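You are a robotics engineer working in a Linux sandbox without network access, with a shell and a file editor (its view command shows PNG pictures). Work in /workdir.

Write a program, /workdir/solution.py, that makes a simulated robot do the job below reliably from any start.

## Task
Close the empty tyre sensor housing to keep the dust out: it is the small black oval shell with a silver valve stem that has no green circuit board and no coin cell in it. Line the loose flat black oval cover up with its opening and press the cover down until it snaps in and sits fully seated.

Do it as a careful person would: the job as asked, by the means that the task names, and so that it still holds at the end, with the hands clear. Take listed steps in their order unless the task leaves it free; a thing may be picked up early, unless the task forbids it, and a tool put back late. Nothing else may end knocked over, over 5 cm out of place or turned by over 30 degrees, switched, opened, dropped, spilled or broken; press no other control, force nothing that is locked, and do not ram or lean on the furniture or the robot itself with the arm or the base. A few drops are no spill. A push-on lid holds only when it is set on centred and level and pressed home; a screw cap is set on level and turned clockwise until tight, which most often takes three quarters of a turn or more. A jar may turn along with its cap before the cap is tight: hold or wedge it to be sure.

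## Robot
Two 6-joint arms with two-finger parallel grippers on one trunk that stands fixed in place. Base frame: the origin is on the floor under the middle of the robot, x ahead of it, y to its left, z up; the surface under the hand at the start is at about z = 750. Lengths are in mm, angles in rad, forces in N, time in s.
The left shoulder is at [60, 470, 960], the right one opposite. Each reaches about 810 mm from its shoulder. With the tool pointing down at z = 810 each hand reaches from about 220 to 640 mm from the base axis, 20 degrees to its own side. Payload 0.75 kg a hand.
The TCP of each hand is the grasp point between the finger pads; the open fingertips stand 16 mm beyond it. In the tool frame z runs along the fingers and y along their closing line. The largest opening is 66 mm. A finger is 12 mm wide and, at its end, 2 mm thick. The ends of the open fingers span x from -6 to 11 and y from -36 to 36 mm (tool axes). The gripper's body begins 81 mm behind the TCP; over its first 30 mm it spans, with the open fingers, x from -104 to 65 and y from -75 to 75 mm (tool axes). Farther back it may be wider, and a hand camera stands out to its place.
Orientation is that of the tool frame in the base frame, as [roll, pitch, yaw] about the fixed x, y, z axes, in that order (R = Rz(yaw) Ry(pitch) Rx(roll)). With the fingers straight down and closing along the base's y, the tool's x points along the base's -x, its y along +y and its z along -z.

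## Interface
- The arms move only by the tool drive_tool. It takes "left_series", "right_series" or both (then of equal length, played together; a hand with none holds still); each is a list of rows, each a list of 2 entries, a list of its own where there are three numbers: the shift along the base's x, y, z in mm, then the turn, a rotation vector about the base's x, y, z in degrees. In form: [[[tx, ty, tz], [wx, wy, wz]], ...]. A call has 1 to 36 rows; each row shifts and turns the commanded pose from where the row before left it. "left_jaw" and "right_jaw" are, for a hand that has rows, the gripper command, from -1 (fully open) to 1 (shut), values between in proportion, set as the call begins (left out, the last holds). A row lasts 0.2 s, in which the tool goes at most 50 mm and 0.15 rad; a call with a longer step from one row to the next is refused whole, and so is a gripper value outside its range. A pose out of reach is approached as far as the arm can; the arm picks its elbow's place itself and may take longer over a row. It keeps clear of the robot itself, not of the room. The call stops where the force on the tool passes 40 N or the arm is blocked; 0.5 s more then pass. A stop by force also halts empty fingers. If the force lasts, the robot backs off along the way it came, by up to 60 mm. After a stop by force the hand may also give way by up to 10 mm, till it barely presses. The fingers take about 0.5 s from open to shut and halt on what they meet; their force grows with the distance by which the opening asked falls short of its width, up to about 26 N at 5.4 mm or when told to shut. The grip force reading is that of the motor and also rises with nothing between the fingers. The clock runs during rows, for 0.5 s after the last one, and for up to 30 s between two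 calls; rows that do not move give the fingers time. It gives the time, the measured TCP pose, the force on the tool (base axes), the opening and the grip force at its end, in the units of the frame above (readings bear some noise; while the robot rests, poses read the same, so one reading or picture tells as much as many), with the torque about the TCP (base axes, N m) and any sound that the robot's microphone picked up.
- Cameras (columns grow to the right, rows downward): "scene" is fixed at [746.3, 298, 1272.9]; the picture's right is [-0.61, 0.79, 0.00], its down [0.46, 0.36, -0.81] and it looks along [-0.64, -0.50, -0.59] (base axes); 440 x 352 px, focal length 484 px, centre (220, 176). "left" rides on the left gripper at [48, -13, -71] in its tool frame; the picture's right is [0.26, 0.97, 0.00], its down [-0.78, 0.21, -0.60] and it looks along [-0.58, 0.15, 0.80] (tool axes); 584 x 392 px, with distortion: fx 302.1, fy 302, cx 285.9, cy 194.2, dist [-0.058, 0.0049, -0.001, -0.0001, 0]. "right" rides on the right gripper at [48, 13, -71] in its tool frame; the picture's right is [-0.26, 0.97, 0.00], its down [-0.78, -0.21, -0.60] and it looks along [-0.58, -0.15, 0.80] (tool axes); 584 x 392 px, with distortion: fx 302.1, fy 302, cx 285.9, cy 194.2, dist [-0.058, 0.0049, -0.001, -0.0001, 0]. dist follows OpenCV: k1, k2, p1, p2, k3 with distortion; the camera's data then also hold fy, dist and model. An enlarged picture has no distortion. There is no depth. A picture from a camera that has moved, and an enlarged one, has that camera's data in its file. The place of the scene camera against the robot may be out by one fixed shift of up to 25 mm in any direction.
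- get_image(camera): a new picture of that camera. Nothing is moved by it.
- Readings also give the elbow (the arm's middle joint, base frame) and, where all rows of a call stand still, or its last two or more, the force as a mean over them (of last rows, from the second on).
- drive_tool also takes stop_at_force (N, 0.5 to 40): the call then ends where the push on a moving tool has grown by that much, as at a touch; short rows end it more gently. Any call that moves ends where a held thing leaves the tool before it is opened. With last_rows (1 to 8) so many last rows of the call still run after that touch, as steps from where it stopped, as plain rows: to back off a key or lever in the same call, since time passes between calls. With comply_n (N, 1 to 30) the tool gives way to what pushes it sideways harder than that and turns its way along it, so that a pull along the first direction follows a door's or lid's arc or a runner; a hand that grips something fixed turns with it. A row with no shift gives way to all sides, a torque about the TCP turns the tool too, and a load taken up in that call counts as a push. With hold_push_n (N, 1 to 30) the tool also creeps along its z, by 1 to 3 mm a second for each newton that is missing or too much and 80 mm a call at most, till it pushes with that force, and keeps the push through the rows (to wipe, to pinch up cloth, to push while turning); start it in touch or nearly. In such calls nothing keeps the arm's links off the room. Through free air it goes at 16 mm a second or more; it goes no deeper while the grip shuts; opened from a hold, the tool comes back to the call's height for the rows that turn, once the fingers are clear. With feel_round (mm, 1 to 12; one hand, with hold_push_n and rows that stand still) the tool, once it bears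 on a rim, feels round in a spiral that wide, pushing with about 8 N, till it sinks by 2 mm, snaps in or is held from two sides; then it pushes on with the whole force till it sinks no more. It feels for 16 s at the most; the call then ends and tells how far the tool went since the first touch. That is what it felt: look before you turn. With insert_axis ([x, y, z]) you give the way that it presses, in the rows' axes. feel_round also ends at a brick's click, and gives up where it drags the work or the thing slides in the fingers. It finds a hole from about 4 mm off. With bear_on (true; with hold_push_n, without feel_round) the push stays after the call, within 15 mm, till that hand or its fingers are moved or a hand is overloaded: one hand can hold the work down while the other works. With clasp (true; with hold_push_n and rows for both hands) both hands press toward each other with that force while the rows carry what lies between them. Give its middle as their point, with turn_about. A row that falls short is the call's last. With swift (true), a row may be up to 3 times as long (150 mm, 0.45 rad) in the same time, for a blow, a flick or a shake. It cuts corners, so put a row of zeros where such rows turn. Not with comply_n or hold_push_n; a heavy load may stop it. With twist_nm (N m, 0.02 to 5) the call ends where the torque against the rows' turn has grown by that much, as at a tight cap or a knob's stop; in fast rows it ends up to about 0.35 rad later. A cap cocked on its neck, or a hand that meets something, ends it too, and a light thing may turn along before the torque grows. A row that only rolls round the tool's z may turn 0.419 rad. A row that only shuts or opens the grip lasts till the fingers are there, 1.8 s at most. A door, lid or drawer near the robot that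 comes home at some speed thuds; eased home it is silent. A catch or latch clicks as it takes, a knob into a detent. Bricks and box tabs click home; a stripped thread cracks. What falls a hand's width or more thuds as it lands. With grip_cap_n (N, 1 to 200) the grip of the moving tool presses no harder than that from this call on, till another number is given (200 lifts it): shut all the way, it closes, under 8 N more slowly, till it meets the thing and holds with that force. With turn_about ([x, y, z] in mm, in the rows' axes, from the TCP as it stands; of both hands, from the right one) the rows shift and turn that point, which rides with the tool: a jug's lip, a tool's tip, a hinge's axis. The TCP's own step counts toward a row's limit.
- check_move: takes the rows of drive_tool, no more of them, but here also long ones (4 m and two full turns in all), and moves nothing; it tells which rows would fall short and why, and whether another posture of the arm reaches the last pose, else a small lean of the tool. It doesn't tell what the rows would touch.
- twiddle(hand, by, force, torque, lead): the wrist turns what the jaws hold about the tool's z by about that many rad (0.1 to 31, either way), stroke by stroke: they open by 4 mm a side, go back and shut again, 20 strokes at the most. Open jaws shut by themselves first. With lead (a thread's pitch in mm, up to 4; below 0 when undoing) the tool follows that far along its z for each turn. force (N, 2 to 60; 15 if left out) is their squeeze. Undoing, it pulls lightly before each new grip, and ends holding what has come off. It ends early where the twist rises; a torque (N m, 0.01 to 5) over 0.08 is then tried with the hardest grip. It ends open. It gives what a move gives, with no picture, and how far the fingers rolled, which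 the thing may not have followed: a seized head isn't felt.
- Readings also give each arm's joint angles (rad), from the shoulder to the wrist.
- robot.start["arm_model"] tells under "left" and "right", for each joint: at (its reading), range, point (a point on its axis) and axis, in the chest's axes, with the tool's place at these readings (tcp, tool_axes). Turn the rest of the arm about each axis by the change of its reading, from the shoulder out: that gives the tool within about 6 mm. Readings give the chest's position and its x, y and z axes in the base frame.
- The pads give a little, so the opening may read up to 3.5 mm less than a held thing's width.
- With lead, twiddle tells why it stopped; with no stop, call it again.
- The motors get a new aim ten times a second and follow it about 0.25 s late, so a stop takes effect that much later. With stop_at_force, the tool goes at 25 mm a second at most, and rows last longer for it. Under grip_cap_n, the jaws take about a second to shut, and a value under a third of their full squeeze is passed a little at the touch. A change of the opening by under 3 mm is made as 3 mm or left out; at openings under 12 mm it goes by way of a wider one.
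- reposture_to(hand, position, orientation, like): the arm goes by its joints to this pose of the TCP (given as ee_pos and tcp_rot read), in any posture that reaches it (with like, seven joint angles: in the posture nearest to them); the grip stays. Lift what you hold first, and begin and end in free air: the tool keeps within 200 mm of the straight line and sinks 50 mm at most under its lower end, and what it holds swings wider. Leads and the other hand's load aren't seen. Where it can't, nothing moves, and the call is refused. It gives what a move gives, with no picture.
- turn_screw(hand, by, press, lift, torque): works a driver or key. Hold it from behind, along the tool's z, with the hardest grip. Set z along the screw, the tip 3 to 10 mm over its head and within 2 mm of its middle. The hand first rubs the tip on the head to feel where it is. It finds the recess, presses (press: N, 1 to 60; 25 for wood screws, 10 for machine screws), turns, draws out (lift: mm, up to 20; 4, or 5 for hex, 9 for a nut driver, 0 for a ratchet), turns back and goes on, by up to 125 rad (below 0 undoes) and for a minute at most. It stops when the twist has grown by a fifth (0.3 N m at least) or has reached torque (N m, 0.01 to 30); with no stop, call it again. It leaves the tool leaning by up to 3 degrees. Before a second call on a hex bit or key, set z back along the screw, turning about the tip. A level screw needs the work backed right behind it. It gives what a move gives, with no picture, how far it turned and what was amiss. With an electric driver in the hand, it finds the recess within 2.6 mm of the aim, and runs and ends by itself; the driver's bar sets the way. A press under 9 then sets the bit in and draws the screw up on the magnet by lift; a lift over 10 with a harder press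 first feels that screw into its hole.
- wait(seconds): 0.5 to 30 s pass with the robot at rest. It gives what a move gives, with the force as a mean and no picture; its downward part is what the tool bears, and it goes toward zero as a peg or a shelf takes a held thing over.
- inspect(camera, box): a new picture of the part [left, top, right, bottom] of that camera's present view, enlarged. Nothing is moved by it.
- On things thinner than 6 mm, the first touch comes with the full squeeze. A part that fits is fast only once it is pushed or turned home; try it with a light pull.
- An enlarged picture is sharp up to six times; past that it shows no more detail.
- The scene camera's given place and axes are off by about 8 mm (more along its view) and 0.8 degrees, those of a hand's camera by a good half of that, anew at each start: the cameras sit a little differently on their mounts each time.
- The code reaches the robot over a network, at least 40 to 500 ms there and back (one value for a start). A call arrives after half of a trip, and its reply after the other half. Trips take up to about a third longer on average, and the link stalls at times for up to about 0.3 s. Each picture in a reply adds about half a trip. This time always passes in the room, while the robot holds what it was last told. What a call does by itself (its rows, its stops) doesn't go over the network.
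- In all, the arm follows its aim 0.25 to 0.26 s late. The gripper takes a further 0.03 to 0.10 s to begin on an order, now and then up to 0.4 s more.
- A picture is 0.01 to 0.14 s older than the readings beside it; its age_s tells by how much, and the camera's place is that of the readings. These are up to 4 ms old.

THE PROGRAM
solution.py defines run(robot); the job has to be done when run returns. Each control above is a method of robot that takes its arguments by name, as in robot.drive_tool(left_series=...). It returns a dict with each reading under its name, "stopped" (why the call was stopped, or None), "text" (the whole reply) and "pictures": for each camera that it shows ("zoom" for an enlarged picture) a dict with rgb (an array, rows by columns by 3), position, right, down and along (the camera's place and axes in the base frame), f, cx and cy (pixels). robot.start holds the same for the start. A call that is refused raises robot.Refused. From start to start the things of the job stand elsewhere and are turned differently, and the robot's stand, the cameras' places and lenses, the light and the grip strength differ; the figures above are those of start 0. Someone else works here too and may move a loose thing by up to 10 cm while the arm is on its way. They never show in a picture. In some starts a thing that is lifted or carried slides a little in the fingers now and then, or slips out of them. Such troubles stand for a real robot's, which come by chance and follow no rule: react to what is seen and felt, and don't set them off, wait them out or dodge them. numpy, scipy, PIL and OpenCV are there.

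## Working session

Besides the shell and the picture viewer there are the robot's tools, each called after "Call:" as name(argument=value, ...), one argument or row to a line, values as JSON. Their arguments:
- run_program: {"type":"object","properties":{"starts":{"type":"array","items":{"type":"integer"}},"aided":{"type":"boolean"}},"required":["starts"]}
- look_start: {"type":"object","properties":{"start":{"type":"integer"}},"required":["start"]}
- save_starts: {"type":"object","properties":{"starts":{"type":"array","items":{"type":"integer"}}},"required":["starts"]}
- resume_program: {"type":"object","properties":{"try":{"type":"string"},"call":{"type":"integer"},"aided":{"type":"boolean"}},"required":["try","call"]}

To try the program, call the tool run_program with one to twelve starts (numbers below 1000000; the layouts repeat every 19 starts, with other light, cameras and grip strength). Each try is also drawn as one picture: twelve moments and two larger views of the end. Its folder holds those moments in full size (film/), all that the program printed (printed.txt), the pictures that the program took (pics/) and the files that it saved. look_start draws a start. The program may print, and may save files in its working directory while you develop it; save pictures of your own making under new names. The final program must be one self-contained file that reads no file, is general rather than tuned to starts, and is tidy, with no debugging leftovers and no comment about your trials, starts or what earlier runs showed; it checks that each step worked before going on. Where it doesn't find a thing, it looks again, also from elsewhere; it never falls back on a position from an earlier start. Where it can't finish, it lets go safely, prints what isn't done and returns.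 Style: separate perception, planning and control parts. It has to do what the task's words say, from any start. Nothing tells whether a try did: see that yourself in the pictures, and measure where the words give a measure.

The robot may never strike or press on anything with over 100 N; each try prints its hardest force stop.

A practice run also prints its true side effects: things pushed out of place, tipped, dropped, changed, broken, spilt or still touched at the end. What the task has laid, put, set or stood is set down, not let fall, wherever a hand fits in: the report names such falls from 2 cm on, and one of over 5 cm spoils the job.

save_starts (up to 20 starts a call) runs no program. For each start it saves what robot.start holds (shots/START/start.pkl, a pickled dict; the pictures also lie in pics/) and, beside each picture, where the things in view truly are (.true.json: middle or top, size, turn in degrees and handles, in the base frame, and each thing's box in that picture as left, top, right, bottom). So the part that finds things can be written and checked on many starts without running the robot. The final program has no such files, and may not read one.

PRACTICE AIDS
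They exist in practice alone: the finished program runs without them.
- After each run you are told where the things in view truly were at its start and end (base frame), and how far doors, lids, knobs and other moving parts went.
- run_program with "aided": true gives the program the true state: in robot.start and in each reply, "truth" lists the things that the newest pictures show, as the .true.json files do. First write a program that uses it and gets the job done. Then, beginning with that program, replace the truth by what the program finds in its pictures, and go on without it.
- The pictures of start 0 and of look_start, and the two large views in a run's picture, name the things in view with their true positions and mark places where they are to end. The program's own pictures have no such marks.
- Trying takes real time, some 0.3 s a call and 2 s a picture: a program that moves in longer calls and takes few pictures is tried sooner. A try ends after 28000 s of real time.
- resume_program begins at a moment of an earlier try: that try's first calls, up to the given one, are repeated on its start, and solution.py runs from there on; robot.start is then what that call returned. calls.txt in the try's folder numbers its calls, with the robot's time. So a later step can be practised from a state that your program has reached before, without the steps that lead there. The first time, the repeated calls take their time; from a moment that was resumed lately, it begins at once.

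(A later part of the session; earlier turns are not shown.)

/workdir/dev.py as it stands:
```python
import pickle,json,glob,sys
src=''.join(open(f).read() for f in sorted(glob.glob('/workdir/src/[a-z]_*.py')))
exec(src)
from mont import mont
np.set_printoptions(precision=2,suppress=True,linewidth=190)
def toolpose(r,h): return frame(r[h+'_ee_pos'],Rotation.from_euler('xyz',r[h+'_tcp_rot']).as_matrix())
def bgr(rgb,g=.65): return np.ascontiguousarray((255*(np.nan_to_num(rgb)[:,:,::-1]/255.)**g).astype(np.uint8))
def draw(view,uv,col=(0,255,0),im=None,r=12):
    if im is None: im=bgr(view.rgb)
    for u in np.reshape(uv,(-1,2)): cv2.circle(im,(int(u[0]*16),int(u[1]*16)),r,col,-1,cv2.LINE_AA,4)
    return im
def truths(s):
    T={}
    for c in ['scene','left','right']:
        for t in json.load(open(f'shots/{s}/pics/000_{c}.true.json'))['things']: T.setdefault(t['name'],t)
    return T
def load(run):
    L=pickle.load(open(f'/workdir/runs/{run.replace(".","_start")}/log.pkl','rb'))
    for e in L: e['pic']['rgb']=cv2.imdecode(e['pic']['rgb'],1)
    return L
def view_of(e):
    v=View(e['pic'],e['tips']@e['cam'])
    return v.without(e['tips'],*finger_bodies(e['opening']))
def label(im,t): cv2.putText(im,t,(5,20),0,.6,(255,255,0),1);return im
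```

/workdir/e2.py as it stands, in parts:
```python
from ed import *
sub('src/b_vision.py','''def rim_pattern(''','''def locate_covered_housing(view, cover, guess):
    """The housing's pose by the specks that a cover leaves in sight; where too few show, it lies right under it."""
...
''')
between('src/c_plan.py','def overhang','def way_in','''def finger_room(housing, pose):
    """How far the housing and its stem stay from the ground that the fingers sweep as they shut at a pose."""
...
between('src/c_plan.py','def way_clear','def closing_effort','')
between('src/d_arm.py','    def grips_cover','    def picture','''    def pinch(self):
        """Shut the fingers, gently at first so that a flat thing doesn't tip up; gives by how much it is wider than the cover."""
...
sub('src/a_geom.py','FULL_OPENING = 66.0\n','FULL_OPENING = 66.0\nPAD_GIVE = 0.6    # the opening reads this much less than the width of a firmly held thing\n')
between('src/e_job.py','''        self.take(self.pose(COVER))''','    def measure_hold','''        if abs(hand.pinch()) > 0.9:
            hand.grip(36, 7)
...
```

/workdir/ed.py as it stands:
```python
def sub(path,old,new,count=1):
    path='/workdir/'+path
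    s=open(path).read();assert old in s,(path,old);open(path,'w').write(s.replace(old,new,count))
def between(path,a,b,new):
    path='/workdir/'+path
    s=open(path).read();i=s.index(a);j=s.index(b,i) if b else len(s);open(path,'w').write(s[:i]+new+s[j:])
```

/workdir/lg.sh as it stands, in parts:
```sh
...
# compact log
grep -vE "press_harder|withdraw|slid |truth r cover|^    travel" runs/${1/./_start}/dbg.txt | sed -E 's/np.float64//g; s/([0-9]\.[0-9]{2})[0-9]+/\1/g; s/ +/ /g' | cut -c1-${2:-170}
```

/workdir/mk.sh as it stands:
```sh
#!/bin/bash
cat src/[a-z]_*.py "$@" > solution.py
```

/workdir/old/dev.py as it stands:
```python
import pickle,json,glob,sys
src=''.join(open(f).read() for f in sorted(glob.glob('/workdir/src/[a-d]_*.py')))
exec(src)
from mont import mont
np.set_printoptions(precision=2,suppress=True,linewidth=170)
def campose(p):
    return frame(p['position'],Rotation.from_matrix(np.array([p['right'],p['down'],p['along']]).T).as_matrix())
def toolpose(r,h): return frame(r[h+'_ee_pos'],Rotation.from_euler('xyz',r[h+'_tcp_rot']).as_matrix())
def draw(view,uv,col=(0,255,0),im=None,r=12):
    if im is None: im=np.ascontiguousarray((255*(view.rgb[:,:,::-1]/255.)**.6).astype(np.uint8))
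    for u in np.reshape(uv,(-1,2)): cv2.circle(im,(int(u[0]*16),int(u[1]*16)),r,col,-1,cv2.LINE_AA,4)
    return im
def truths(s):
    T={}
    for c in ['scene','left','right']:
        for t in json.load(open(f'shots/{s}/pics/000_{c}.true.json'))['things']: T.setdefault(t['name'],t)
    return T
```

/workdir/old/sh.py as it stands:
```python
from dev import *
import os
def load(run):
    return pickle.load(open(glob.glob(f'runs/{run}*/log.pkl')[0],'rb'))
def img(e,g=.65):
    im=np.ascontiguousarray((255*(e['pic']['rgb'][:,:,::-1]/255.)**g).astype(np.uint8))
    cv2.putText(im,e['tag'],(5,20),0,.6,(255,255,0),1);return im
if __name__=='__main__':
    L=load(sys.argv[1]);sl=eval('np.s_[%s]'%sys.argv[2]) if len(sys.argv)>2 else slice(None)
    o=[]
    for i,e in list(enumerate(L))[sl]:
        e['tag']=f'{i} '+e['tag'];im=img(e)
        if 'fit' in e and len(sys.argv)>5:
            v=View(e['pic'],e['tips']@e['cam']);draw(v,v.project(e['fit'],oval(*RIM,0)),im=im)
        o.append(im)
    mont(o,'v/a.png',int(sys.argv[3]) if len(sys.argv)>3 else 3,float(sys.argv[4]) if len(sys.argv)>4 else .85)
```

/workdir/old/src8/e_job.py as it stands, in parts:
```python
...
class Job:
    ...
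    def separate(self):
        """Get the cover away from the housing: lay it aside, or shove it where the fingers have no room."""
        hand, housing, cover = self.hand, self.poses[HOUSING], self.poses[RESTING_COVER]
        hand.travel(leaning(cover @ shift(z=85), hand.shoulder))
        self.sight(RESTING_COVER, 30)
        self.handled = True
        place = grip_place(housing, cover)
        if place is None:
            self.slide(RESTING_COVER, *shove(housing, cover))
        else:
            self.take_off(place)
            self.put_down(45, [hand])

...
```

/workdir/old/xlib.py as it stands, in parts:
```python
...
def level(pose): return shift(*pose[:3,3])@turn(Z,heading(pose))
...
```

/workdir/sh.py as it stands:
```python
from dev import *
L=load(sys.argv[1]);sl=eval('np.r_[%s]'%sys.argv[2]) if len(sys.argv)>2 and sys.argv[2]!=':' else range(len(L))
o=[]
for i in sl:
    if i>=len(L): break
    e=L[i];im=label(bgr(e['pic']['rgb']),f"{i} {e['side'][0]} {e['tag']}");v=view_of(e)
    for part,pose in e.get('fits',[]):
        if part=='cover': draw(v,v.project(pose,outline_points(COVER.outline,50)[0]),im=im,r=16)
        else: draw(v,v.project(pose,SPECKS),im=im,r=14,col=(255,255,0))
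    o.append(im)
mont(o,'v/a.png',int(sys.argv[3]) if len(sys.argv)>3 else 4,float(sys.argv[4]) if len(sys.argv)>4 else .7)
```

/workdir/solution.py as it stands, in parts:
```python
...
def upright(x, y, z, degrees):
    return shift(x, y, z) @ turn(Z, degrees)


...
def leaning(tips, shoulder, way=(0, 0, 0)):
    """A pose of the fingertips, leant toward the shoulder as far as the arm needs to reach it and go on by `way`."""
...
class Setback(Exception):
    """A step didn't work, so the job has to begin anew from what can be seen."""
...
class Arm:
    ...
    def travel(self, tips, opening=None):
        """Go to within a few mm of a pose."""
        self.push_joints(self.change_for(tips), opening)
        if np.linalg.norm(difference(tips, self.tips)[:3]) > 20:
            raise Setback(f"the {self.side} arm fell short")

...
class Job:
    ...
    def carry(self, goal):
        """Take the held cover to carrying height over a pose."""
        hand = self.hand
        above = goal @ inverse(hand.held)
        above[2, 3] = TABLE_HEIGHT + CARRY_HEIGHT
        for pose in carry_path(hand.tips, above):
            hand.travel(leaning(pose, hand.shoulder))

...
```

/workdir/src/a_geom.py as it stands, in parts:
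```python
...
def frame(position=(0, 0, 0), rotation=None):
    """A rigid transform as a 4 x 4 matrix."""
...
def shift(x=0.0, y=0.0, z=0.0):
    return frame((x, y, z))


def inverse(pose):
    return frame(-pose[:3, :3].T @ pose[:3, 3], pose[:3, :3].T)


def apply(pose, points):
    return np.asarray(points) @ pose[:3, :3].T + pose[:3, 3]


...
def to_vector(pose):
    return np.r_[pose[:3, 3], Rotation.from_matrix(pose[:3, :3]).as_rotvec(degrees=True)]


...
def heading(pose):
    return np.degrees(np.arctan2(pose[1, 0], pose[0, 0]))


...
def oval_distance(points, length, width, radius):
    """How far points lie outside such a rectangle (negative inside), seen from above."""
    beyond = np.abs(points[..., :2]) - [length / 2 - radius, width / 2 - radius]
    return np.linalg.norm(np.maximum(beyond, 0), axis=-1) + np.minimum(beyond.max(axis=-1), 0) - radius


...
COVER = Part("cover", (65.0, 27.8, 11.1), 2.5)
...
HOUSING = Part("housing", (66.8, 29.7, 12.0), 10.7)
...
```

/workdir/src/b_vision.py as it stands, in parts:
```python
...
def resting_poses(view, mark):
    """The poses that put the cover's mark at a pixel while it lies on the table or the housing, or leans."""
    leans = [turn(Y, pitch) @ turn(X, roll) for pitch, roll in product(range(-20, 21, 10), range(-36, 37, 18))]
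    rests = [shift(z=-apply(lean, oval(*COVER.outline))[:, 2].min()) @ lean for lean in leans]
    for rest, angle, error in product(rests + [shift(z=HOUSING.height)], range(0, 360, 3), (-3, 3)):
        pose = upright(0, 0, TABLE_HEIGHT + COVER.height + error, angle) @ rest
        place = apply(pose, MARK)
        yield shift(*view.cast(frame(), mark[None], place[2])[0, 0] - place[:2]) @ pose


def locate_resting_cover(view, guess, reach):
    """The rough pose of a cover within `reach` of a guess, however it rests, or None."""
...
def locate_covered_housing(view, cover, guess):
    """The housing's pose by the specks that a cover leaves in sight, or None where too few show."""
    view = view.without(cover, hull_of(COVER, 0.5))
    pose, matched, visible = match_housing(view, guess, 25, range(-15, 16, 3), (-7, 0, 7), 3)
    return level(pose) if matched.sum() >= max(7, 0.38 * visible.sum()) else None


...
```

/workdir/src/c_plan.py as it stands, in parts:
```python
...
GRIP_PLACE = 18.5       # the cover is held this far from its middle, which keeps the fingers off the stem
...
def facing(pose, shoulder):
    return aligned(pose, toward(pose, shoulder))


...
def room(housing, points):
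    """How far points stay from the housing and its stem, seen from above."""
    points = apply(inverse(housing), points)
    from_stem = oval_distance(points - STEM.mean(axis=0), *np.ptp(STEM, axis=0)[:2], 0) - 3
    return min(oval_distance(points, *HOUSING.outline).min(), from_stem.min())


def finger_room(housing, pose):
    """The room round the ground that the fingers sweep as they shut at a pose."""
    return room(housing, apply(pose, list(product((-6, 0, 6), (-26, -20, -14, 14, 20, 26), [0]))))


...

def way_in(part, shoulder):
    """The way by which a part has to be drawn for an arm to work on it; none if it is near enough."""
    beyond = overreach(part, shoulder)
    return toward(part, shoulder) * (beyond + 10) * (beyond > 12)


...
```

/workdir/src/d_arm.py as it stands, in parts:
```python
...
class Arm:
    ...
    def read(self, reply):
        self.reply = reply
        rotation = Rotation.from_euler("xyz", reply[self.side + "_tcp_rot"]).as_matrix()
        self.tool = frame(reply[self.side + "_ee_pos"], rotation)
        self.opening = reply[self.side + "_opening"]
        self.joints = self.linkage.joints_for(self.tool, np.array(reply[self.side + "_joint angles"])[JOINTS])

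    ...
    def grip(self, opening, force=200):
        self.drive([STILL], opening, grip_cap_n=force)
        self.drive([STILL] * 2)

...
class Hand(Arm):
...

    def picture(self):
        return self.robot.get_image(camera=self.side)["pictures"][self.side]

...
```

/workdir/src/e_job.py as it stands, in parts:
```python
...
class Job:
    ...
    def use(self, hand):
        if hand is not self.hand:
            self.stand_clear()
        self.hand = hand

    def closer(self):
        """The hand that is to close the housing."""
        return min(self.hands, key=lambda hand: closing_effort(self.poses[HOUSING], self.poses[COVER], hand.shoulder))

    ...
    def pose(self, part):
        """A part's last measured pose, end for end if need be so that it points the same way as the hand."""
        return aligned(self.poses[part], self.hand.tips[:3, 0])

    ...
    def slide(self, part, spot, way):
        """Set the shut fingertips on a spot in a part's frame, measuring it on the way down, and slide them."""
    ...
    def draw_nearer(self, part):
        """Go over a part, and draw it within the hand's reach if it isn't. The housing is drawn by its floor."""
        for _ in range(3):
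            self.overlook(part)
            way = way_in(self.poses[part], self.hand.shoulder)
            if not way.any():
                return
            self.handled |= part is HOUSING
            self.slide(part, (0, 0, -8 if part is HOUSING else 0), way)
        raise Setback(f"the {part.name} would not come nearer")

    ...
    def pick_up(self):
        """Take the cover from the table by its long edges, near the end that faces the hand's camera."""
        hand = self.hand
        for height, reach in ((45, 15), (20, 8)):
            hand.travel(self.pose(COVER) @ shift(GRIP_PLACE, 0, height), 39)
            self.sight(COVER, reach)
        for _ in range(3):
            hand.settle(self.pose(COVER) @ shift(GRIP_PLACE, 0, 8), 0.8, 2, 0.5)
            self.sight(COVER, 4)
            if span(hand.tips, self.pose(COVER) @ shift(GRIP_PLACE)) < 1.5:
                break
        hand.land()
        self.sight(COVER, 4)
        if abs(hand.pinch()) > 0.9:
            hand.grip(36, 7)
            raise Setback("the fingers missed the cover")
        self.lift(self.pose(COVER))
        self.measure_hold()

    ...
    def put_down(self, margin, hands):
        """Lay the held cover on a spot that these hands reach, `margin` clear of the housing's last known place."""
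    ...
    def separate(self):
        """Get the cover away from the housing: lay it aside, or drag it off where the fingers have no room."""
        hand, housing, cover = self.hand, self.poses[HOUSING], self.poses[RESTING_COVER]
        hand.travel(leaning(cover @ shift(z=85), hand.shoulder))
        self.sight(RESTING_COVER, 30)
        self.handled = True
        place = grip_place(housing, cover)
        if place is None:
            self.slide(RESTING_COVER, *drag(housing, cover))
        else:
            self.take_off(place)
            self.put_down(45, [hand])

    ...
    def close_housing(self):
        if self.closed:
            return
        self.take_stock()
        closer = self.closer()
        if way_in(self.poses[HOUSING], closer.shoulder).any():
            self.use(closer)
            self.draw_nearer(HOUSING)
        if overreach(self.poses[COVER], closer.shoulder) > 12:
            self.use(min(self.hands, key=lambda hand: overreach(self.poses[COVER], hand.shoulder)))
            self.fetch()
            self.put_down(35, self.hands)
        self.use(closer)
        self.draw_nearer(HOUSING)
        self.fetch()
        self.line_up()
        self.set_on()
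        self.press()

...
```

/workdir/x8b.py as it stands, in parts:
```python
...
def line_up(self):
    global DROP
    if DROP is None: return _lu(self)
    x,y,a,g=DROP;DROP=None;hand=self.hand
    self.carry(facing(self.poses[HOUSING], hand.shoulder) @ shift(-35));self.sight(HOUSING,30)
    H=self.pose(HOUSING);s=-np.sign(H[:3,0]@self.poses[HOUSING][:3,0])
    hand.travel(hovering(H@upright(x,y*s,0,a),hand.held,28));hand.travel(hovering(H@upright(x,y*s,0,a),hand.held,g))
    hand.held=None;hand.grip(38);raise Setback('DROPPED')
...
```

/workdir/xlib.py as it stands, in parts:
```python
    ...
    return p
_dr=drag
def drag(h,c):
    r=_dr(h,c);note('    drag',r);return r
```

View /workdir/runs/051_start10/film.png

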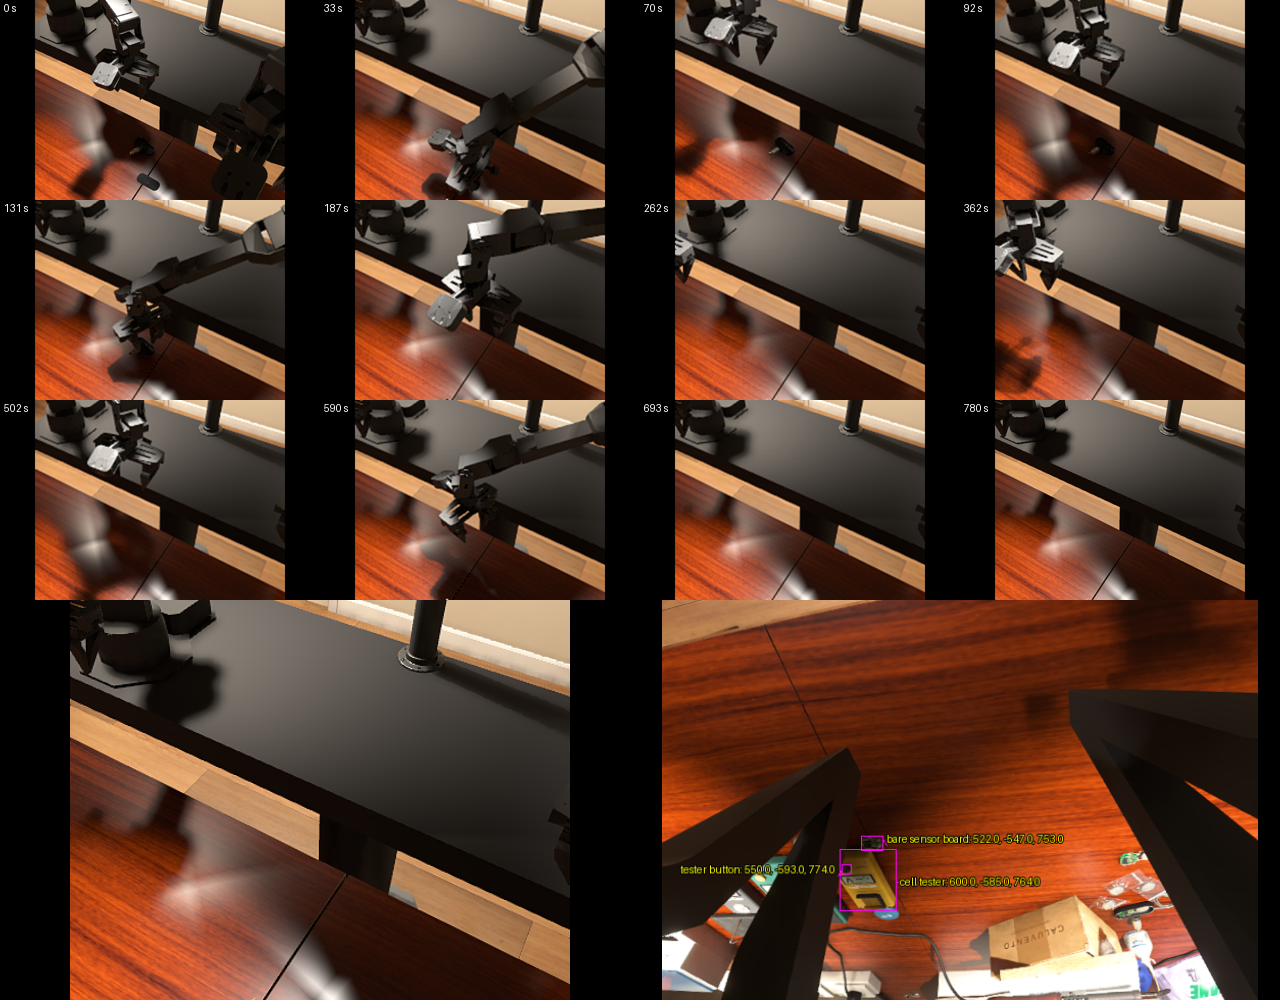

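```bash
cd /workdir; f(){ sed -E 's/np.float64//g; s/([0-9]\.[0-9]{2})[0-9]+/\1/g; s/ +/ /g' | cut -c1-150; }; echo == 6; grep -vE "no cover|press_harder|settle|withdraw|grip " runs/051_start6/dbg.txt | sed -n '1,/SETBACK/p' | grep -vE "scan<.*hous [0-9]/" | head -50| f; echo ......;  sed -n '/DROPPED/,$p' runs/051_start6/dbg.txt | grep -vE "no cover|press_harder|travel|withdraw|settle" | grep -vE "scan<.*hous 1?[0-9]/"| head -50 | f
```

```text
== 6
DROP 6 (-30, 28, -20, 28)
 truth housing [364.0, -33.0, 763.0] 93.0 0 [750.0, 776.0]
 truth r cover [400.0, 150.0, 751.0] -90.0 0 [750.0, 753.0]
 travel l [250. 380. 950.] 180 err [-2. 0.7 4.9 -0.5 -1.3 0.1]
 travel r [ 250. -380. 950.] 180 err [ 2.6 3.1 6.2 0.5 -1.5 0.1]
 travel l [250. 110. 980.] 180 err [-1.4 0.3 0.2 -0.4 -0.1 -0.3]
[1] c9 l scan<survey<take_s cove 0.89 rel [-127.33 -35.65 -236.61 3.85 -0.2 -89.7 ] abs [376.6 143.7 743.6] 90.0 [2.5 2.7]
[2] c10 l scan<survey<take_s hous 16/87 rel [-323.62 -175.7 -238.29 0.1 -2.63 -116.15] abs [573.7 282.6 741.4] 63.5 [ 1.6 -0.8]
[3] c11 l scan<survey<take_s hous 45/55 rel [-113.99 146.04 -225.13 -2.58 -4.03 94.14] abs [362.2 -37.8 756.3] -86.1 [-4.1 -1.1]
 travel l [393. 195. 862.] 90 err [-1.1 3.1 -3.1 0.5 0.5 0.2]
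[4] c13 l overlook<draw_near cove 1.0 rel [ -53.12 -2.74 -103.65 1.38 3.44 1.59] abs [393.8 145.5 754.3] 91.7 [1.9 2.9]
 travel l [397. 169. 797.] 92 err [ 3.3 -0.7 1.6 -0.2 -0.2 0.2]
[5] c15 l pick_up<fetch<pers cove 1.0 rel [-16.45 1.99 -44.78 0.45 -1.02 0.35] abs [398.6 152. 753.7] 92.2 [ 0.2 -0.8]
 travel l [398. 170. 774.] 92 err [ 1.3 -1.1 0.1 0.1 -0.2 0.1]
[6] c17 l pick_up<fetch<pers cove 1.0 rel [-17.03 0.44 -20.2 -0.45 -0.26 0.07] abs [399.6 152.1 753.7] 92.4 [-0.6 -0.3]
 travel l [399. 171. 764.] 92 err [-0.6 0.1 -2.6 0. 0.2 -0. ]
[7] c21 l pick_up<fetch<pers cove 0.99 rel [-17.7 -1.1 -7.4 -0.53 -0.29 0.69] abs [399.7 152.7 753.6] 92.6 [-0.3 -0.2]
 travel l [398. 170. 758.] 92 err [-0.4 0.2 0.6 -0.2 -0.2 -0.1]
 touch moved [ 0.4 -0.1 -8.2 0. 0. 0. ] z 750.38 [-2.5, 2.09, 7.27]
[8] c24 l pick_up<fetch<pers cove 0.99 rel [-17.72 -1.56 2.79 -0.52 -0.26 0.75] abs [400.2 152.8 753.3] 92.6 [-0.3 0.1]
 truth r cover [399.0, 148.0, 795.0] -87.0 0 [793.0, 796.0]
[9] c33 l measure_hold<pick_ cove [0.97, 0.98, 0.97, 0.97, 0.97] rel [-19.36 -0.97 2.13 -0.87 -0. 3.87] abs [398.5 149.7 795.5] 95.4 [-0.2 0.2]
 travel l [335. 39. 792.] 92 err [-1.8 1.4 -0.1 0.1 0.1 0. ]
 travel l [335. 39. 792.] 86 err [ 1.2 -0.9 -1.1 0.2 -0.2 0.3]
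 travel l [335. 39. 764.] 86 err [ 1. -1.5 -0.6 0.3 0.1 0. ]
 travel l [336. 38. 761.] 86 err [-1.3 1.1 -0.9 0.4 0.3 -0.1]
 touch moved [ 0.54 -1.27 -9.72 -0.23 -0.09 -0.12] z 750.23 [-3.55, 6.45, 7.72]
 travel l [338. 33. 860.] 86 err [ 0.6 -0.4 -0.5 -0.5 -0. -0.3]
 travel l [250. 380. 950.] 180 err [ 1.2 -1.9 7.4 -0.7 -1.5 -0.3]
 travel r [381. -77. 860.] -86 err [-1.9 -5. -7. -0.6 0.9 -0.4]
 truth r cover [336.0, 16.0, 751.0] -92.0 0 [750.0, 753.0]
[10] c46 r overlook<draw_near hous 71/87 rel [-37.68 8.13 -96.19 -0.57 -2.39 2.23] abs [383.5 -45.1 756.8] -84.2 [-1.5 -2.9]
 travel r [335. -27. 860.] -90 err [ 1.7 -2.3 -2.4 -0.4 0.1 0.4]
[11] c48 r overlook<draw_near cove 0.98 rel [ -31.22 2.03 -108.48 -3.64 0.01 179.63] abs [338.6 1.6 748.6] 89.8 [0.1 2.7]
SETBACK the cover lies too near the housing
......
SETBACK DROPPED
 truth r cover [348.0, -10.0, 766.0] -97.0 28 [748.0, 783.0]
[31] c117 r scan<survey<take_s hous 73/87 rel [-133.43 -54.98 -233.61 1.91 -4.24 95.42] abs [382.8 -47.5 753.2] -84.1 [-1.3 -2.6]
[38] c126 l scan<survey<take_s cove 0.88 rel [ -82.18 128.21 -212.09 30.49 11.28 -93.59] abs [329.3 -16.1 761.4] 86.8 [11.5 26.2]
[39] no resting cover
[40] c131 r overlook<draw_near hous 73/87 rel [ -38.5 -4.67 -100.66 -1.29 -2.45 0.17] abs [383.4 -45.5 756.5] -83.8 [-1.6 -2.8]
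SETBACK the cover is not where it was
[49] c144 r scan<survey<take_s hous 68/80 rel [-133.34 -60.34 -229.56 1.35 -2.96 96.29] abs [384.4 -46.1 754.5] -84.0 [-1. -2.3]
[55] c152 l scan<survey<take_s cove 0.91 rel [ -76.15 131.12 -212.36 31.99 12.19 -94.69] abs [329.1 -17.1 763. ] 85.7 [11.6 27.5]
[56] no resting cover
[57] c157 r overlook<draw_near hous 71/87 rel [ -35.98 -4.39 -103.53 -1.2 -2.7 0.2 ] abs [383.6 -45.7 756.5] -83.8 [-1.3 -2.8]
SETBACK the cover is not where it was
[66] c170 r scan<survey<take_s hous 61/77 rel [-130.11 -63.99 -228.82 1.57 -3.1 95.89] abs [382.3 -47.5 752.7] -84.0 [-1.1 -2.7]
[73] c179 l scan<survey<take_s cove 0.94 rel [ -68.55 131.53 -208.51 31.58 11.52 -94.53] abs [329.3 -16.6 763.3] 86.1 [11.7 27. ]
[74] no resting cover
[75] c184 r overlook<draw_near hous 68/87 rel [ -34.27 -1.5 -101.07 -1.42 -2.68 0.03] abs [383.8 -45.4 756.3] -83.8 [-1.5 -2.8]
SETBACK the cover is not where it was
[84] c197 r scan<survey<take_s hous 65/81 rel [-133.07 -59.16 -228.09 1.78 -3.37 96.11] abs [382.8 -47.6 753.3] -84.0 [-1.1 -2.8]
[90] c205 l scan<survey<take_s cove 0.84 rel [ -82.27 124.18 -211.74 31.08 11.87 -94.29] abs [328.5 -15.6 762. ] 86.3 [11.5 26.7]
[91] no resting cover
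[92] c210 r overlook<draw_near hous 72/87 rel [-38.48 -0.42 -95.58 -1.02 -2.27 0.18] abs [383.6 -45. 756.2] -83.8 [-1.4 -2.7]
SETBACK the cover is not where it was
[101] c223 r scan<survey<take_s hous 71/82 rel [-132.48 -58.28 -233.92 1.61 -3.32 96.12] abs [382.9 -47.4 753.4] -83.9 [-1.1 -2.6]
[102] c224 r scan<survey<take_s cove 0.76 rel [ -98.73 -81.12 -233.77 30.17 16.29 -94.31] abs [349.2 -24.5 753.7] 85.1 [ 7.4 29. ]
[103] no resting cover
[104] c228 r overlook<draw_near hous 70/87 rel [ -35.5 -2.01 -100.69 -1.28 -2.78 0.06] abs [384.2 -44.5 757.1] -83.8 [-1.3 -2.7]
[105] c230 r overlook<draw_near cove 0.99 rel [ -41.75 -1.66 -103.02 -44.03 12.92 172.11] abs [349.5 -21.4 758.1] 85.3 [ 8.7 29.3]
SETBACK the cover lies too near the housing
[107] c235 r scan<survey<take_s hous 69/82 rel [-129.24 -57.91 -228.42 1.73 -3.45 95.8 ] abs [382.5 -47.5 753.7] -84.0 [-1.2 -2.7]
[108] c236 r scan<survey<take_s cove 0.8 rel [ -95.62 -80.86 -228.49 30.26 16.32 -94.54] abs [348.9 -24.6 753.8] 85.0 [ 7.5 29.1]
[109] no resting cover
[110] c240 r overlook<draw_near hous 68/87 rel [ -36.35 -2.17 -102.04 -1.33 -2.82 0.31] abs [383.6 -45.2 756.8] -83.8 [-1.4 -2.8]
[111] c242 r overlook<draw_near cove 0.98 rel [ -40.33 -2.07 -103.04 -44.49 12.8 172. ] abs [349.6 -21.6 758.3] 85.3 [ 8.6 29.3]
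SETBACK the cover lies too near the housing
[113] c247 r scan<survey<take_s hous 65/80 rel [-132.66 -60.14 -229.52 1.65 -3.28 96.01] abs [383.4 -46.2 753.9] -84.0 [-1. -2.7]
[119] c255 l scan<survey<take_s cove 0.86 rel [ -74.89 122.7 -213.74 30.68 11.24 -93.91] abs [329.4 -16.1 762.4] 86.5 [11.5 26.4]
[120] no resting cover
[121] c260 r overlook<draw_near hous 69/87 rel [-35.45 -0.87 -96.58 -1.04 -2.68 -0.07] abs [383.4 -45.1 756.5] -83.8 [-1.4 -2.9]
SETBACK the cover is not where it was
[128] c268 r scan<overlook<draw cove 0.98 rel [ -40.7 18.6 -109.82 -44.79 13.9 169.96] abs [350.2 -21.8 759.6] 85.1 [ 8.9 29.5]
SETBACK the cover is not where it was
[131] c275 r scan<survey<take_s hous 63/80 rel [-134.4 -59.98 -228.03 1.61 -3.22 95.75] abs [382.9 -47.4 753.5] -84.0 [-1.1 -2.7]
[137] c283 l scan<survey<take_s cove 0.9 rel [ -72.05 129.09 -211.16 31.49 12.03 -94.18] abs [328.6 -16.7 762.8] 86.0 [11.6 27. ]
[138] no resting cover
[139] c289 r overlook<draw_near hous 69/87 rel [-38.87 -3.36 -99.47 -1.28 -2.62 0.24] abs [382.9 -45.4 756.8] -83.8 [-1.5 -2.9]
SETBACK the cover is not where it was
[148] c302 r scan<survey<take_s hous 70/84 rel [-129.55 -55.98 -228.24 1.36 -3.45 95.43] abs [383. -47.6 753.5] -84.0 [-1.2 -2.6]
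[154] c310 l scan<survey<take_s cove 0.89 rel [ -74.92 126.61 -215.02 31.18 11.99 -94.5 ] abs [329.3 -16.4 763.8] 85.9 [11.3 27.1]
[155] no resting cover
[156] c315 r overlook<draw_near hous 70/87 rel [-38.84 -2.89 -95.95 -1.19 -2.38 0.15] abs [383.6 -44.8 756.9] -83.8 [-1.5 -2.9]
```

```bash
cd /workdir; f(){ sed -E 's/np.float64//g; s/([0-9]\.[0-9]{2})[0-9]+/\1/g; s/ +/ /g' | cut -c1-130; }; for s in 0 8; do echo == $s; sed -n '/DROPPED/,$p' runs/051_start$s/dbg.txt | grep -E "truth|grip_place|drag|touch" | uniq | head -32 | f; done
```

```text
== 0
 truth r cover [428.0, -160.0, 757.0] -114.0 27 [749.0, 765.0]
 drag ((-10, 5, 0), array([ 30.16, -17.75, 0. ]))
 grip_place None [12.36 24.13 7.1 0. 0. -4.9 ] False
 drag ((-10, 5, 0), array([ 30.16, -17.75, 0. ]))
 truth housing [390.0, -134.0, 763.0] 67.0 0 [750.0, 776.0]
 touch moved [ 0.75 0.05 -11.92 0.15 -0.21 -0.12] z 756.66 [0.64, 0.65, 7.22]
 touch moved [ 22.37 -14.06 -6.56 -0.12 0.65 0.63] z 750.1 [-18.55, -8.84, 8.44]
 truth r cover [428.0, -160.0, 757.0] -113.0 26 [749.0, 764.0]
 drag ((0, 5, 0), array([ 26.77, -22.55, -0. ]))
 grip_place None [ 8.53 26.78 -2.45 0. 0. 1.26] False
 drag ((0, 5, 0), array([ 26.77, -22.55, -0. ]))
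 touch moved [ 0.82 0.93 -19.51 0.1 -0.06 0. ] z 757.99 [-2.65, -2.65, 4.99]
 touch moved [ 19.83 -17.78 -7.69 0.12 0.33 0.29] z 750.29 [-17.51, -7.99, 8.6]
 drag ((0, 5, 0), array([ 25.48, -24. , 0. ]))
 grip_place None [10. 26.2 1.47 0. 0. -1.73] False
 drag ((0, 5, 0), array([ 25.48, -24. , 0. ]))
 touch moved [ 0.4 0. -20.6 0. 0. 0. ] z 760.19 [3.05, 2.69, 5.12]
 touch moved [ 18.29 -20.41 -9.78 0.03 0.52 0.4 ] z 750.41 [-17.41, -6.97, 7.7]
 truth r cover [429.0, -161.0, 757.0] -114.0 25 [749.0, 764.0]
 drag ((-5, 5, 0), array([ 26.54, -22.82, 0. ]))
 grip_place None [13.1 25.64 6.82 0. 0. -4.66] False
 drag ((-5, 5, 0), array([ 26.54, -22.82, 0. ]))
 touch moved [ 0.96 0.54 -16.62 0.14 -0.21 -0.06] z 757.33 [2.59, 1.97, 6.35]
 truth housing [389.0, -134.0, 763.0] 66.0 0 [750.0, 776.0]
 touch moved [ 19.11 -20.76 -7.05 -0.19 0.7 0.12] z 750.27 [-17.58, -8.93, 7.75]
 truth r cover [430.0, -163.0, 751.0] -113.0 0 [750.0, 753.0]
 drag ((-5, 5, 0), array([ 25.65, -23.81, 0. ]))
 grip_place None [14.54 27.68 3.74 0. 0. -3.81] False
 drag ((-5, 5, 0), array([ 25.65, -23.81, 0. ]))
 touch moved [ 1.16 0.66 -7.63 0.2 -0.23 -0.06] z 752.78 [-2.48, -1.89, 7.93]
 touch moved [ 18.22 -19.21 -2.58 0.03 0.45 0.52] z 750.2 [-18.53, -8.7, 8.01]
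 truth r cover [434.0, -167.0, 751.0] -114.0 0 [750.0, 753.0]
== 8
 truth r cover [379.0, -175.0, 759.0] -136.0 26 [748.0, 770.0]
 drag ((-20, 5, 0), array([34.65, 4.9 , -0. ]))
 grip_place None [ -7.17 22.77 -0.89 0. 0. -15.93] False
 drag ((-20, 5, 0), array([34.65, 4.9 , -0. ]))
 truth housing [342.0, -159.0, 763.0] 60.0 0 [750.0, 776.0]
 touch moved [ 0.45 0.24 -8.62 0.15 -0.17 -0. ] z 753.65 [1.42, 1.5, 8.03]
 truth housing [341.0, -159.0, 763.0] 60.0 0 [750.0, 776.0]
 touch moved [26.96 4.28 -4.11 -0.44 0.86 0. ] z 749.54 [-19.14, -12.9, 7.79]
 truth r cover [380.0, -177.0, 758.0] -130.0 26 [748.0, 768.0]
 drag ((-20, 5, 0), array([34.86, 3.15, 0. ]))
 grip_place None [ -3.52 22.89 4.09 0. 0. -13.02] False
 drag ((-20, 5, 0), array([34.86, 3.15, 0. ]))
 touch moved [ 1.23 0.64 -7.92 0.13 -0.11 -0. ] z 753.62 [-5.92, -4.89, 8.06]
 touch moved [30.39 4.27 -4.07 -0.09 0.44 0.12] z 749.55 [-17.06, -11.68, 7.29]
 truth r cover [381.0, -178.0, 758.0] -126.0 25 [749.0, 767.0]
 drag ((-20, 5, 0), array([34.9 , 2.65, 0. ]))
 grip_place None [ -2.55 24.2 5.02 0. 0. -10.14] False
 drag ((-20, 5, 0), array([34.9 , 2.65, 0. ]))
 touch moved [ 0.73 0.55 -8.22 0.19 -0.12 0. ] z 753.65 [1.16, 1.7, 8.33]
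 touch moved [29.33 0.98 -4.13 -0.42 0.62 0.12] z 749.52 [-17.82, -12.11, 7.79]
 truth r cover [383.0, -179.0, 757.0] -123.0 25 [749.0, 765.0]
 drag ((-20, 5, 0), array([34.89, 2.8 , 0. ]))
 grip_place None [-2.62 25.64 4.76 0. 0. -7.17] False
 drag ((-20, 5, 0), array([34.89, 2.8 , 0. ]))
 touch moved [ 0.22 0.43 -8.81 0.1 -0.06 -0. ] z 753.88 [1.85, 1.49, 7.95]
 touch moved [27.45 2.54 -4.52 -0.53 0.91 0.12] z 749.36 [-17.91, -12.44, 8.05]
 truth r cover [383.0, -178.0, 757.0] -122.0 25 [749.0, 764.0]
 drag ((-20, 5, 0), array([34.9, 2.6, 0. ]))
 grip_place None [-2.75 26.2 4.65 0. 0. -7.11] False
 drag ((-20, 5, 0), array([34.9, 2.6, 0. ]))
 touch moved [ 0.32 0.33 -10.71 0.1 -0.06 -0. ] z 753.5 [1.11, 1.73, 7.86]
 truth housing [341.0, -158.0, 763.0] 60.0 0 [750.0, 776.0]
```

```bash
cd /workdir; grep -lE "(slide<draw_near|slide<fetch|draw_nearer<fetch).* cove" runs/*/dbg.txt | head; echo; python3 - <<'E'
import re,glob,numpy as np
# unexplained moves of the cover while on the table, before the first grip
for d in sorted(glob.glob('runs/0[2-5]*_start*/dbg.txt')):
    t=open(d).read();t=t.split('grip 0')[0]
    C=[eval(m) for m in re.findall(r'truth r cover (\[.*?\])',t)]
    if len(C)>1 and np.hypot(*(np.array(C[0])-C[-1])[:2])>5: print(d,C[0],C[-1])
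E
grep -n "cove" runs/0[34]*/dbg.txt | grep -E "slide<|draw_nearer<" | grep -v "overlook\|separate\|put_back" | head -5 | cut -c1-200; python3 sh.py 051.6 39,56,103 3 1.0
```

```text
runs/044_start6/dbg.txt
runs/045_start6/dbg.txt

runs/027_start22/dbg.txt [400.0, 100.0, 751.0] [335.0, 41.0, 751.0]
runs/027_start3/dbg.txt [400.0, 100.0, 751.0] [374.0, 12.0, 751.0]
runs/028_start10/dbg.txt [400.0, 100.0, 751.0] [400.0, 107.0, 751.0]
runs/028_start3/dbg.txt [400.0, 100.0, 751.0] [399.0, 136.0, 751.0]
runs/044_start6/dbg.txt:59:[15] c67 r draw_nearer<fetch cove 0.99 rel [ -10.65    5.42  -44.68   11.     -7.03 -178.77] abs [337.5  44.7 749.4] 89.9 [ 0.1 -0.6]
runs/045_start6/dbg.txt:57:[14] c66 r draw_nearer<fetch cove 0.99 rel [  -8.84    4.89  -44.6    11.5    -7.21 -178.74] abs [337.9  44.5 749.3] 90.2 [ 0.2 -0.8]
```

View /workdir/v/a.png

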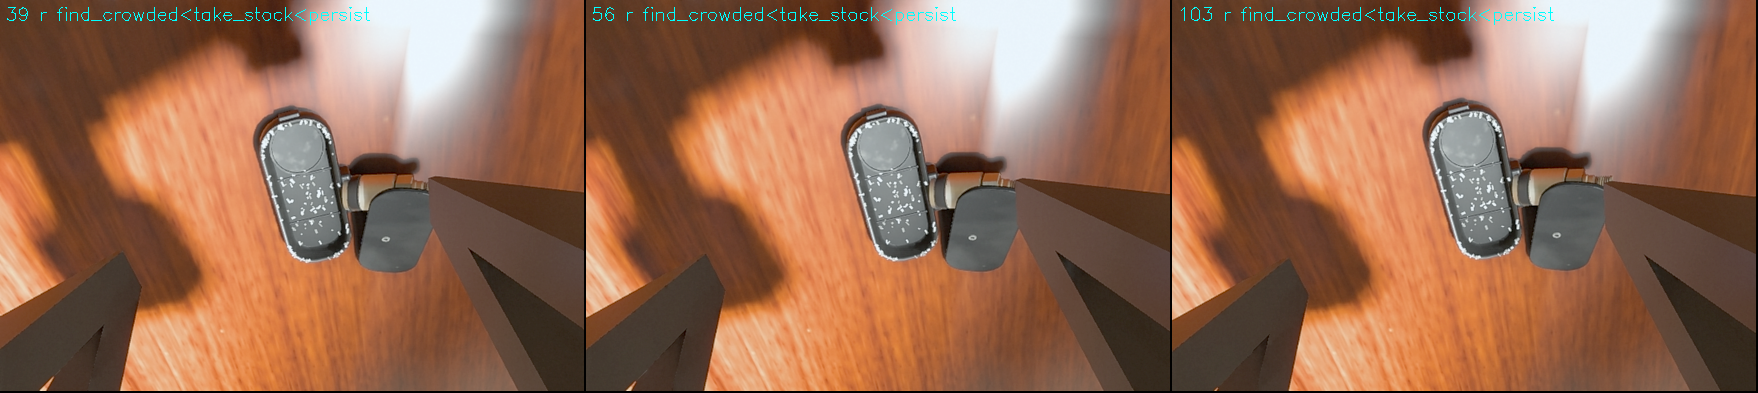

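```bash
cd /workdir; f(){ sed -E 's/np.float64//g; s/([0-9]\.[0-9]{2})[0-9]+/\1/g; s/ +/ /g' | cut -c1-140; }; for r in 027_start3 028_start3 028_start10; do echo == $r; grep -E "truth r cover|touch|grip |SETB" runs/$r/dbg.txt | head -9 | f; done; echo; sed -n 55,72p runs/045_start6/dbg.txt | f
```

```text
== 027_start3
 truth r cover [400.0, 100.0, 751.0] -90.0 0 [750.0, 753.0]
 truth r cover [399.0, 99.0, 752.0] -90.0 0 [750.0, 754.0]
 truth r cover [403.0, 96.0, 782.0] -90.0 0 [781.0, 784.0]
 truth r cover [403.0, 95.0, 783.0] -91.0 0 [781.0, 784.0]
 truth r cover [385.0, 138.0, 782.0] -60.0 3 [778.0, 785.0]
 truth r cover [405.0, 95.0, 783.0] -90.0 3 [780.0, 786.0]
 truth r cover [404.0, 95.0, 783.0] -90.0 3 [780.0, 786.0]
 truth r cover [353.0, 20.0, 789.0] -91.0 5 [784.0, 793.0]
 truth r cover [353.0, 23.0, 786.0] -88.0 3 [782.0, 789.0]
== 028_start3
 truth r cover [400.0, 100.0, 751.0] -90.0 0 [750.0, 753.0]
 truth r cover [398.0, 99.0, 752.0] -89.0 2 [750.0, 754.0]
 truth r cover [398.0, 98.0, 772.0] -89.0 2 [770.0, 774.0]
 truth r cover [398.0, 97.0, 772.0] -90.0 2 [770.0, 774.0]
 truth r cover [379.0, 141.0, 770.0] -61.0 6 [765.0, 774.0]
 truth r cover [399.0, 97.0, 772.0] -90.0 5 [768.0, 777.0]
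 truth r cover [400.0, 100.0, 758.0] -92.0 6 [753.0, 763.0]
 truth r cover [399.0, 99.0, 755.0] -92.0 6 [750.0, 760.0]
 truth r cover [400.0, 99.0, 755.0] -91.0 6 [750.0, 759.0]
== 028_start10
 truth r cover [400.0, 100.0, 751.0] -90.0 0 [750.0, 753.0]
 truth r cover [399.0, 99.0, 752.0] -91.0 1 [750.0, 754.0]
 truth r cover [400.0, 99.0, 769.0] -91.0 0 [768.0, 771.0]
 truth r cover [401.0, 98.0, 770.0] -91.0 0 [768.0, 772.0]
 truth r cover [376.0, 136.0, 768.0] -61.0 0 [766.0, 770.0]
 truth r cover [402.0, 99.0, 772.0] -91.0 1 [770.0, 775.0]
 truth r cover [400.0, 101.0, 761.0] -90.0 1 [758.0, 763.0]
 truth r cover [400.0, 100.0, 755.0] -90.0 1 [752.0, 757.0]
 truth r cover [400.0, 99.0, 753.0] -90.0 1 [751.0, 756.0]

 grip 40 -> 40.0 [0.42 0.47 0.88]
 truth r cover [333.0, 53.0, 751.0] -92.0 0 [750.0, 753.0]
[14] c66 r draw_nearer<fetch cove 0.99 rel [ -8.84 4.89 -44.6 11.5 -7.21 -178.74] abs [337.9 44.5 749.3] 90.2 [ 0.2 -0.8]
 travel r [338. 25. 794.] -90 err [ 0.1 0.4 1.5 0.6 -0.4 -0.3]
[15] c68 r pick_up<fetch cove 1.0 rel [ -17.15 -0.96 -44.52 0.98 -0.8 -179.92] abs [337.5 43.4 751.3] 90.0 [0.2 0.1]
 travel r [337. 25. 771.] -90 err [ 1.2 0.9 -1.1 -0.2 0.1 0. ]
[16] c70 r pick_up<fetch cove 1.0 rel [ -17.88 -0.89 -19.14 -0.73 0.27 -179.84] abs [337.7 43.6 751. ] 90.1 [-0.1 -0.3]
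 travel r [338. 25. 761.] -90 err [ 0.4 1.2 2.6 0.3 -0.1 0.2]
 settle 72 [-0.12 -0.5 -1.07 -0.29 0.18 -0.36]
[17] c73 r pick_up<fetch cove 1.0 rel [-17.84 -0.27 -8.92 -0.31 -0.25 179.78] abs [337.5 43.4 751.2] 90.3 [-0.3 -0.1]
 travel r [338. 26. 757.] -89 err [-0.2 -1.6 -1.4 -0.4 0.1 -0. ]
 touch moved [ 0.44 0.83 -5.71 0.12 -0.12 0.12] z 750.01 [-7.22, -14.27, 8.13]
[18] c76 r pick_up<fetch cove 0.99 rel [-19.02 -0.33 1.33 0.37 0.02 179.68] abs [337.6 43.8 751.3] 90.3 [-0. -0.2]
 grip 0 -> 27.8 [-3.79 1.2 -0.1 ]
 grip 0 -> 27.1 [ 0.85 0.55 -0.12]
 withdraw 791 [ 1.78 1.01 41.46 0.41 -0.33 -0.17]
 truth r cover [333.0, 56.0, 794.0] -95.0 1 [792.0, 796.0]
[19] c83 r measure_hold<pick_ cove 0.98 rel [-19.34 1.32 1.63 -1.2 0.63 -2.99] abs [338. 46.9 793. ] -92.4 [-1.1 1. ]
```

```bash
cd /workdir; python3 - <<'E'
from ed import *
between('src/c_plan.py','def drag(','def way_in','''def behind(cover, way):
    """The spot, in the cover's frame, from which the shut fingertips can push it a given way."""
    line = np.outer(np.arange(45), -way @ cover[:3, :3] / np.linalg.norm(way))
    return line[np.argmax(oval_distance(line, *COVER.outline) > 8)]


def shove(housing, cover):
    """For a cover alongside the housing, the spot behind it and the way by which to push it past the housing's end."""
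    along, across = -np.sign((inverse(cover) @ housing)[:2, 3])
    return (-41 * along, 5 * across, 0), 45 * along * cover[:3, 0]


def grip_place(housing, cover):
    """How far along a cover on or by the housing the fingers are to take it; None if it is better shoved."""
    place = max(range(-24, 25, 2), key=lambda x: min(finger_room(housing, cover @ shift(x)), 10) - 0.05 * abs(x))
    if finger_room(housing, cover @ shift(place)) > 3:
        return place
    spot, way = shove(housing, cover)
    if room(housing, apply(cover, spot) + np.outer(np.linspace(0, 1, 10), way)) > 6:
        return None
    below = inverse(cover) @ housing
    in_line = abs(below[1, 0]) < 0.25
    return below[0, 3] - np.copysign(GRIP_PLACE, below[0, 3]) if in_line else place


''')
sub('src/e_job.py','*drag(housing, cover))','*shove(housing, cover))')
sub('src/e_job.py','lay it aside, or drag it off where the fingers have no room.','lay it aside, or shove it where the fingers have no room.')
sub('src/e_job.py','''        """Go over a part, and draw it within the hand's reach if it isn't. The housing is drawn by its floor."""''','''        """Go over a part, and if need be draw it within reach: the housing by its floor, the cover from behind."""''')
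sub('src/e_job.py','''            self.slide(part, (0, 0, -8 if part is HOUSING else 0), way)''','''            self.slide(part, (0, 0, -8) if part is HOUSING else behind(self.pose(part), way), way)''')
sub('src/e_job.py','''        if way_in(self.poses[HOUSING], closer.shoulder).any():
            self.use(closer)
            self.draw_nearer(HOUSING)
''','''        self.use(closer)
        self.draw_nearer(HOUSING)
''')
sub('src/e_job.py','''            self.put_down(35, self.hands)
        self.use(closer)
        self.draw_nearer(HOUSING)
''','''            self.put_down(35, self.hands)
            self.use(closer)
            self.draw_nearer(HOUSING)
''')
sub('src/e_job.py','hand.grip(36, 7)','hand.loosen()',9)
sub('src/d_arm.py','''    def picture(self):''','''    def loosen(self):
        """Open just enough to come free; fingers that open wide inside the housing would take it along."""
        self.grip(self.opening + 7, 7)

    def picture(self):''')
sub('src/b_vision.py','product(range(-20, 21, 10), range(-36, 37, 18))','product(range(-30, 31, 10), range(-36, 37, 18))')
s=open('xlib.py').read();s=s[:s.index('_dr=drag')];open('xlib.py','w').write(s)
E
grep -n "loosen" src/*.py; cat > t36.py <<'E'
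from dev import *
import time
L=load('051.6')
for i in (39,56,74,91,103,109,120):
    e=L[i];v=view_of(e);t=time.time()
    g=e['poses']['housing'];p=locate_resting_cover(v,g,75)
    print(i,None if p is None else (p[:3,3].round(1),round(heading(p)),to_vector(inverse(level(p))@p)[3:5].round()),round(time.time()-t,2))
    if p is not None:
        h=locate_covered_housing(v,p,g);c=facing(level(p),frame((60,-470,960)));print('   ',grip_place(h,c),finger_room(h,c@shift(grip_place(h,c) or 0)))
E
python3 t36.py
```

```text
src/d_arm.py:248:    def loosen(self):
src/e_job.py:163:            hand.loosen()
src/e_job.py:181:            hand.loosen()
src/e_job.py:188:            hand.loosen()
39 (array([348.4, -25.9, 765.8]), 90, array([ 0., 30.])) 1.66
    -24 4.762613540034103
56 (array([348.6, -26.2, 765.8]), 90, array([ 0., 30.])) 1.41
    -24 4.913368402074635
74 (array([348.8, -25.8, 765.8]), 90, array([ 0., 30.])) 1.52
    -24 5.089150199292149
91 (array([348.2, -25.4, 765.8]), 90, array([ 0., 30.])) 1.81
    -24 5.026706325814384
103 (array([348.5, -26.2, 765.8]), 90, array([ 0., 30.])) 1.35
    -24 4.899877674120663
109 (array([348.4, -25.9, 765.8]), 90, array([ 0., 30.])) 1.44
    -24 5.225332612585845
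120 (array([349.2, -25.9, 765.8]), 90, array([ 0., 30.])) 1.72
    -24 5.0062891748007345
```

```bash
cd /workdir; python3 - <<'E'
import re
s=open('/workdir/x8.py').read()
s=re.sub(r'DROPS=\{.*\}\n','DROPS={0:(5,-27,-8,28),1:(500,60,90),3:(505,10,30),4:(490,20,0),8:(0,-26,5,28),9:(-20,22,10,28),5:(-22,-24,0,28),6:(-30,28,-20,28),10:(0,24,0,28),14:(495,30,135),16:(-25,-25,40,28),18:(-10,20,-15,28)}\n',s)
s=s.replace("    x,y,a,g=DROP;","""    if len(DROP)==3:
        hand=self.hand;spot=facing(upright(DROP[0],DROP[1],752.5,DROP[2]),hand.shoulder);DROP=None
        self.carry(spot);hand.travel(leaning(spot@shift(z=12)@inverse(hand.held),hand.shoulder))
        hand.held=None;hand.grip(38);raise Setback('DROPPED')
    x,y,a,g=DROP;""")
open('/workdir/x8b.py','w').write(s)
E
./mk.sh xlib.py x8b.py; python3 -c "import ast;ast.parse(open('/workdir/solution.py').read())"
```

```text
(no output)
```

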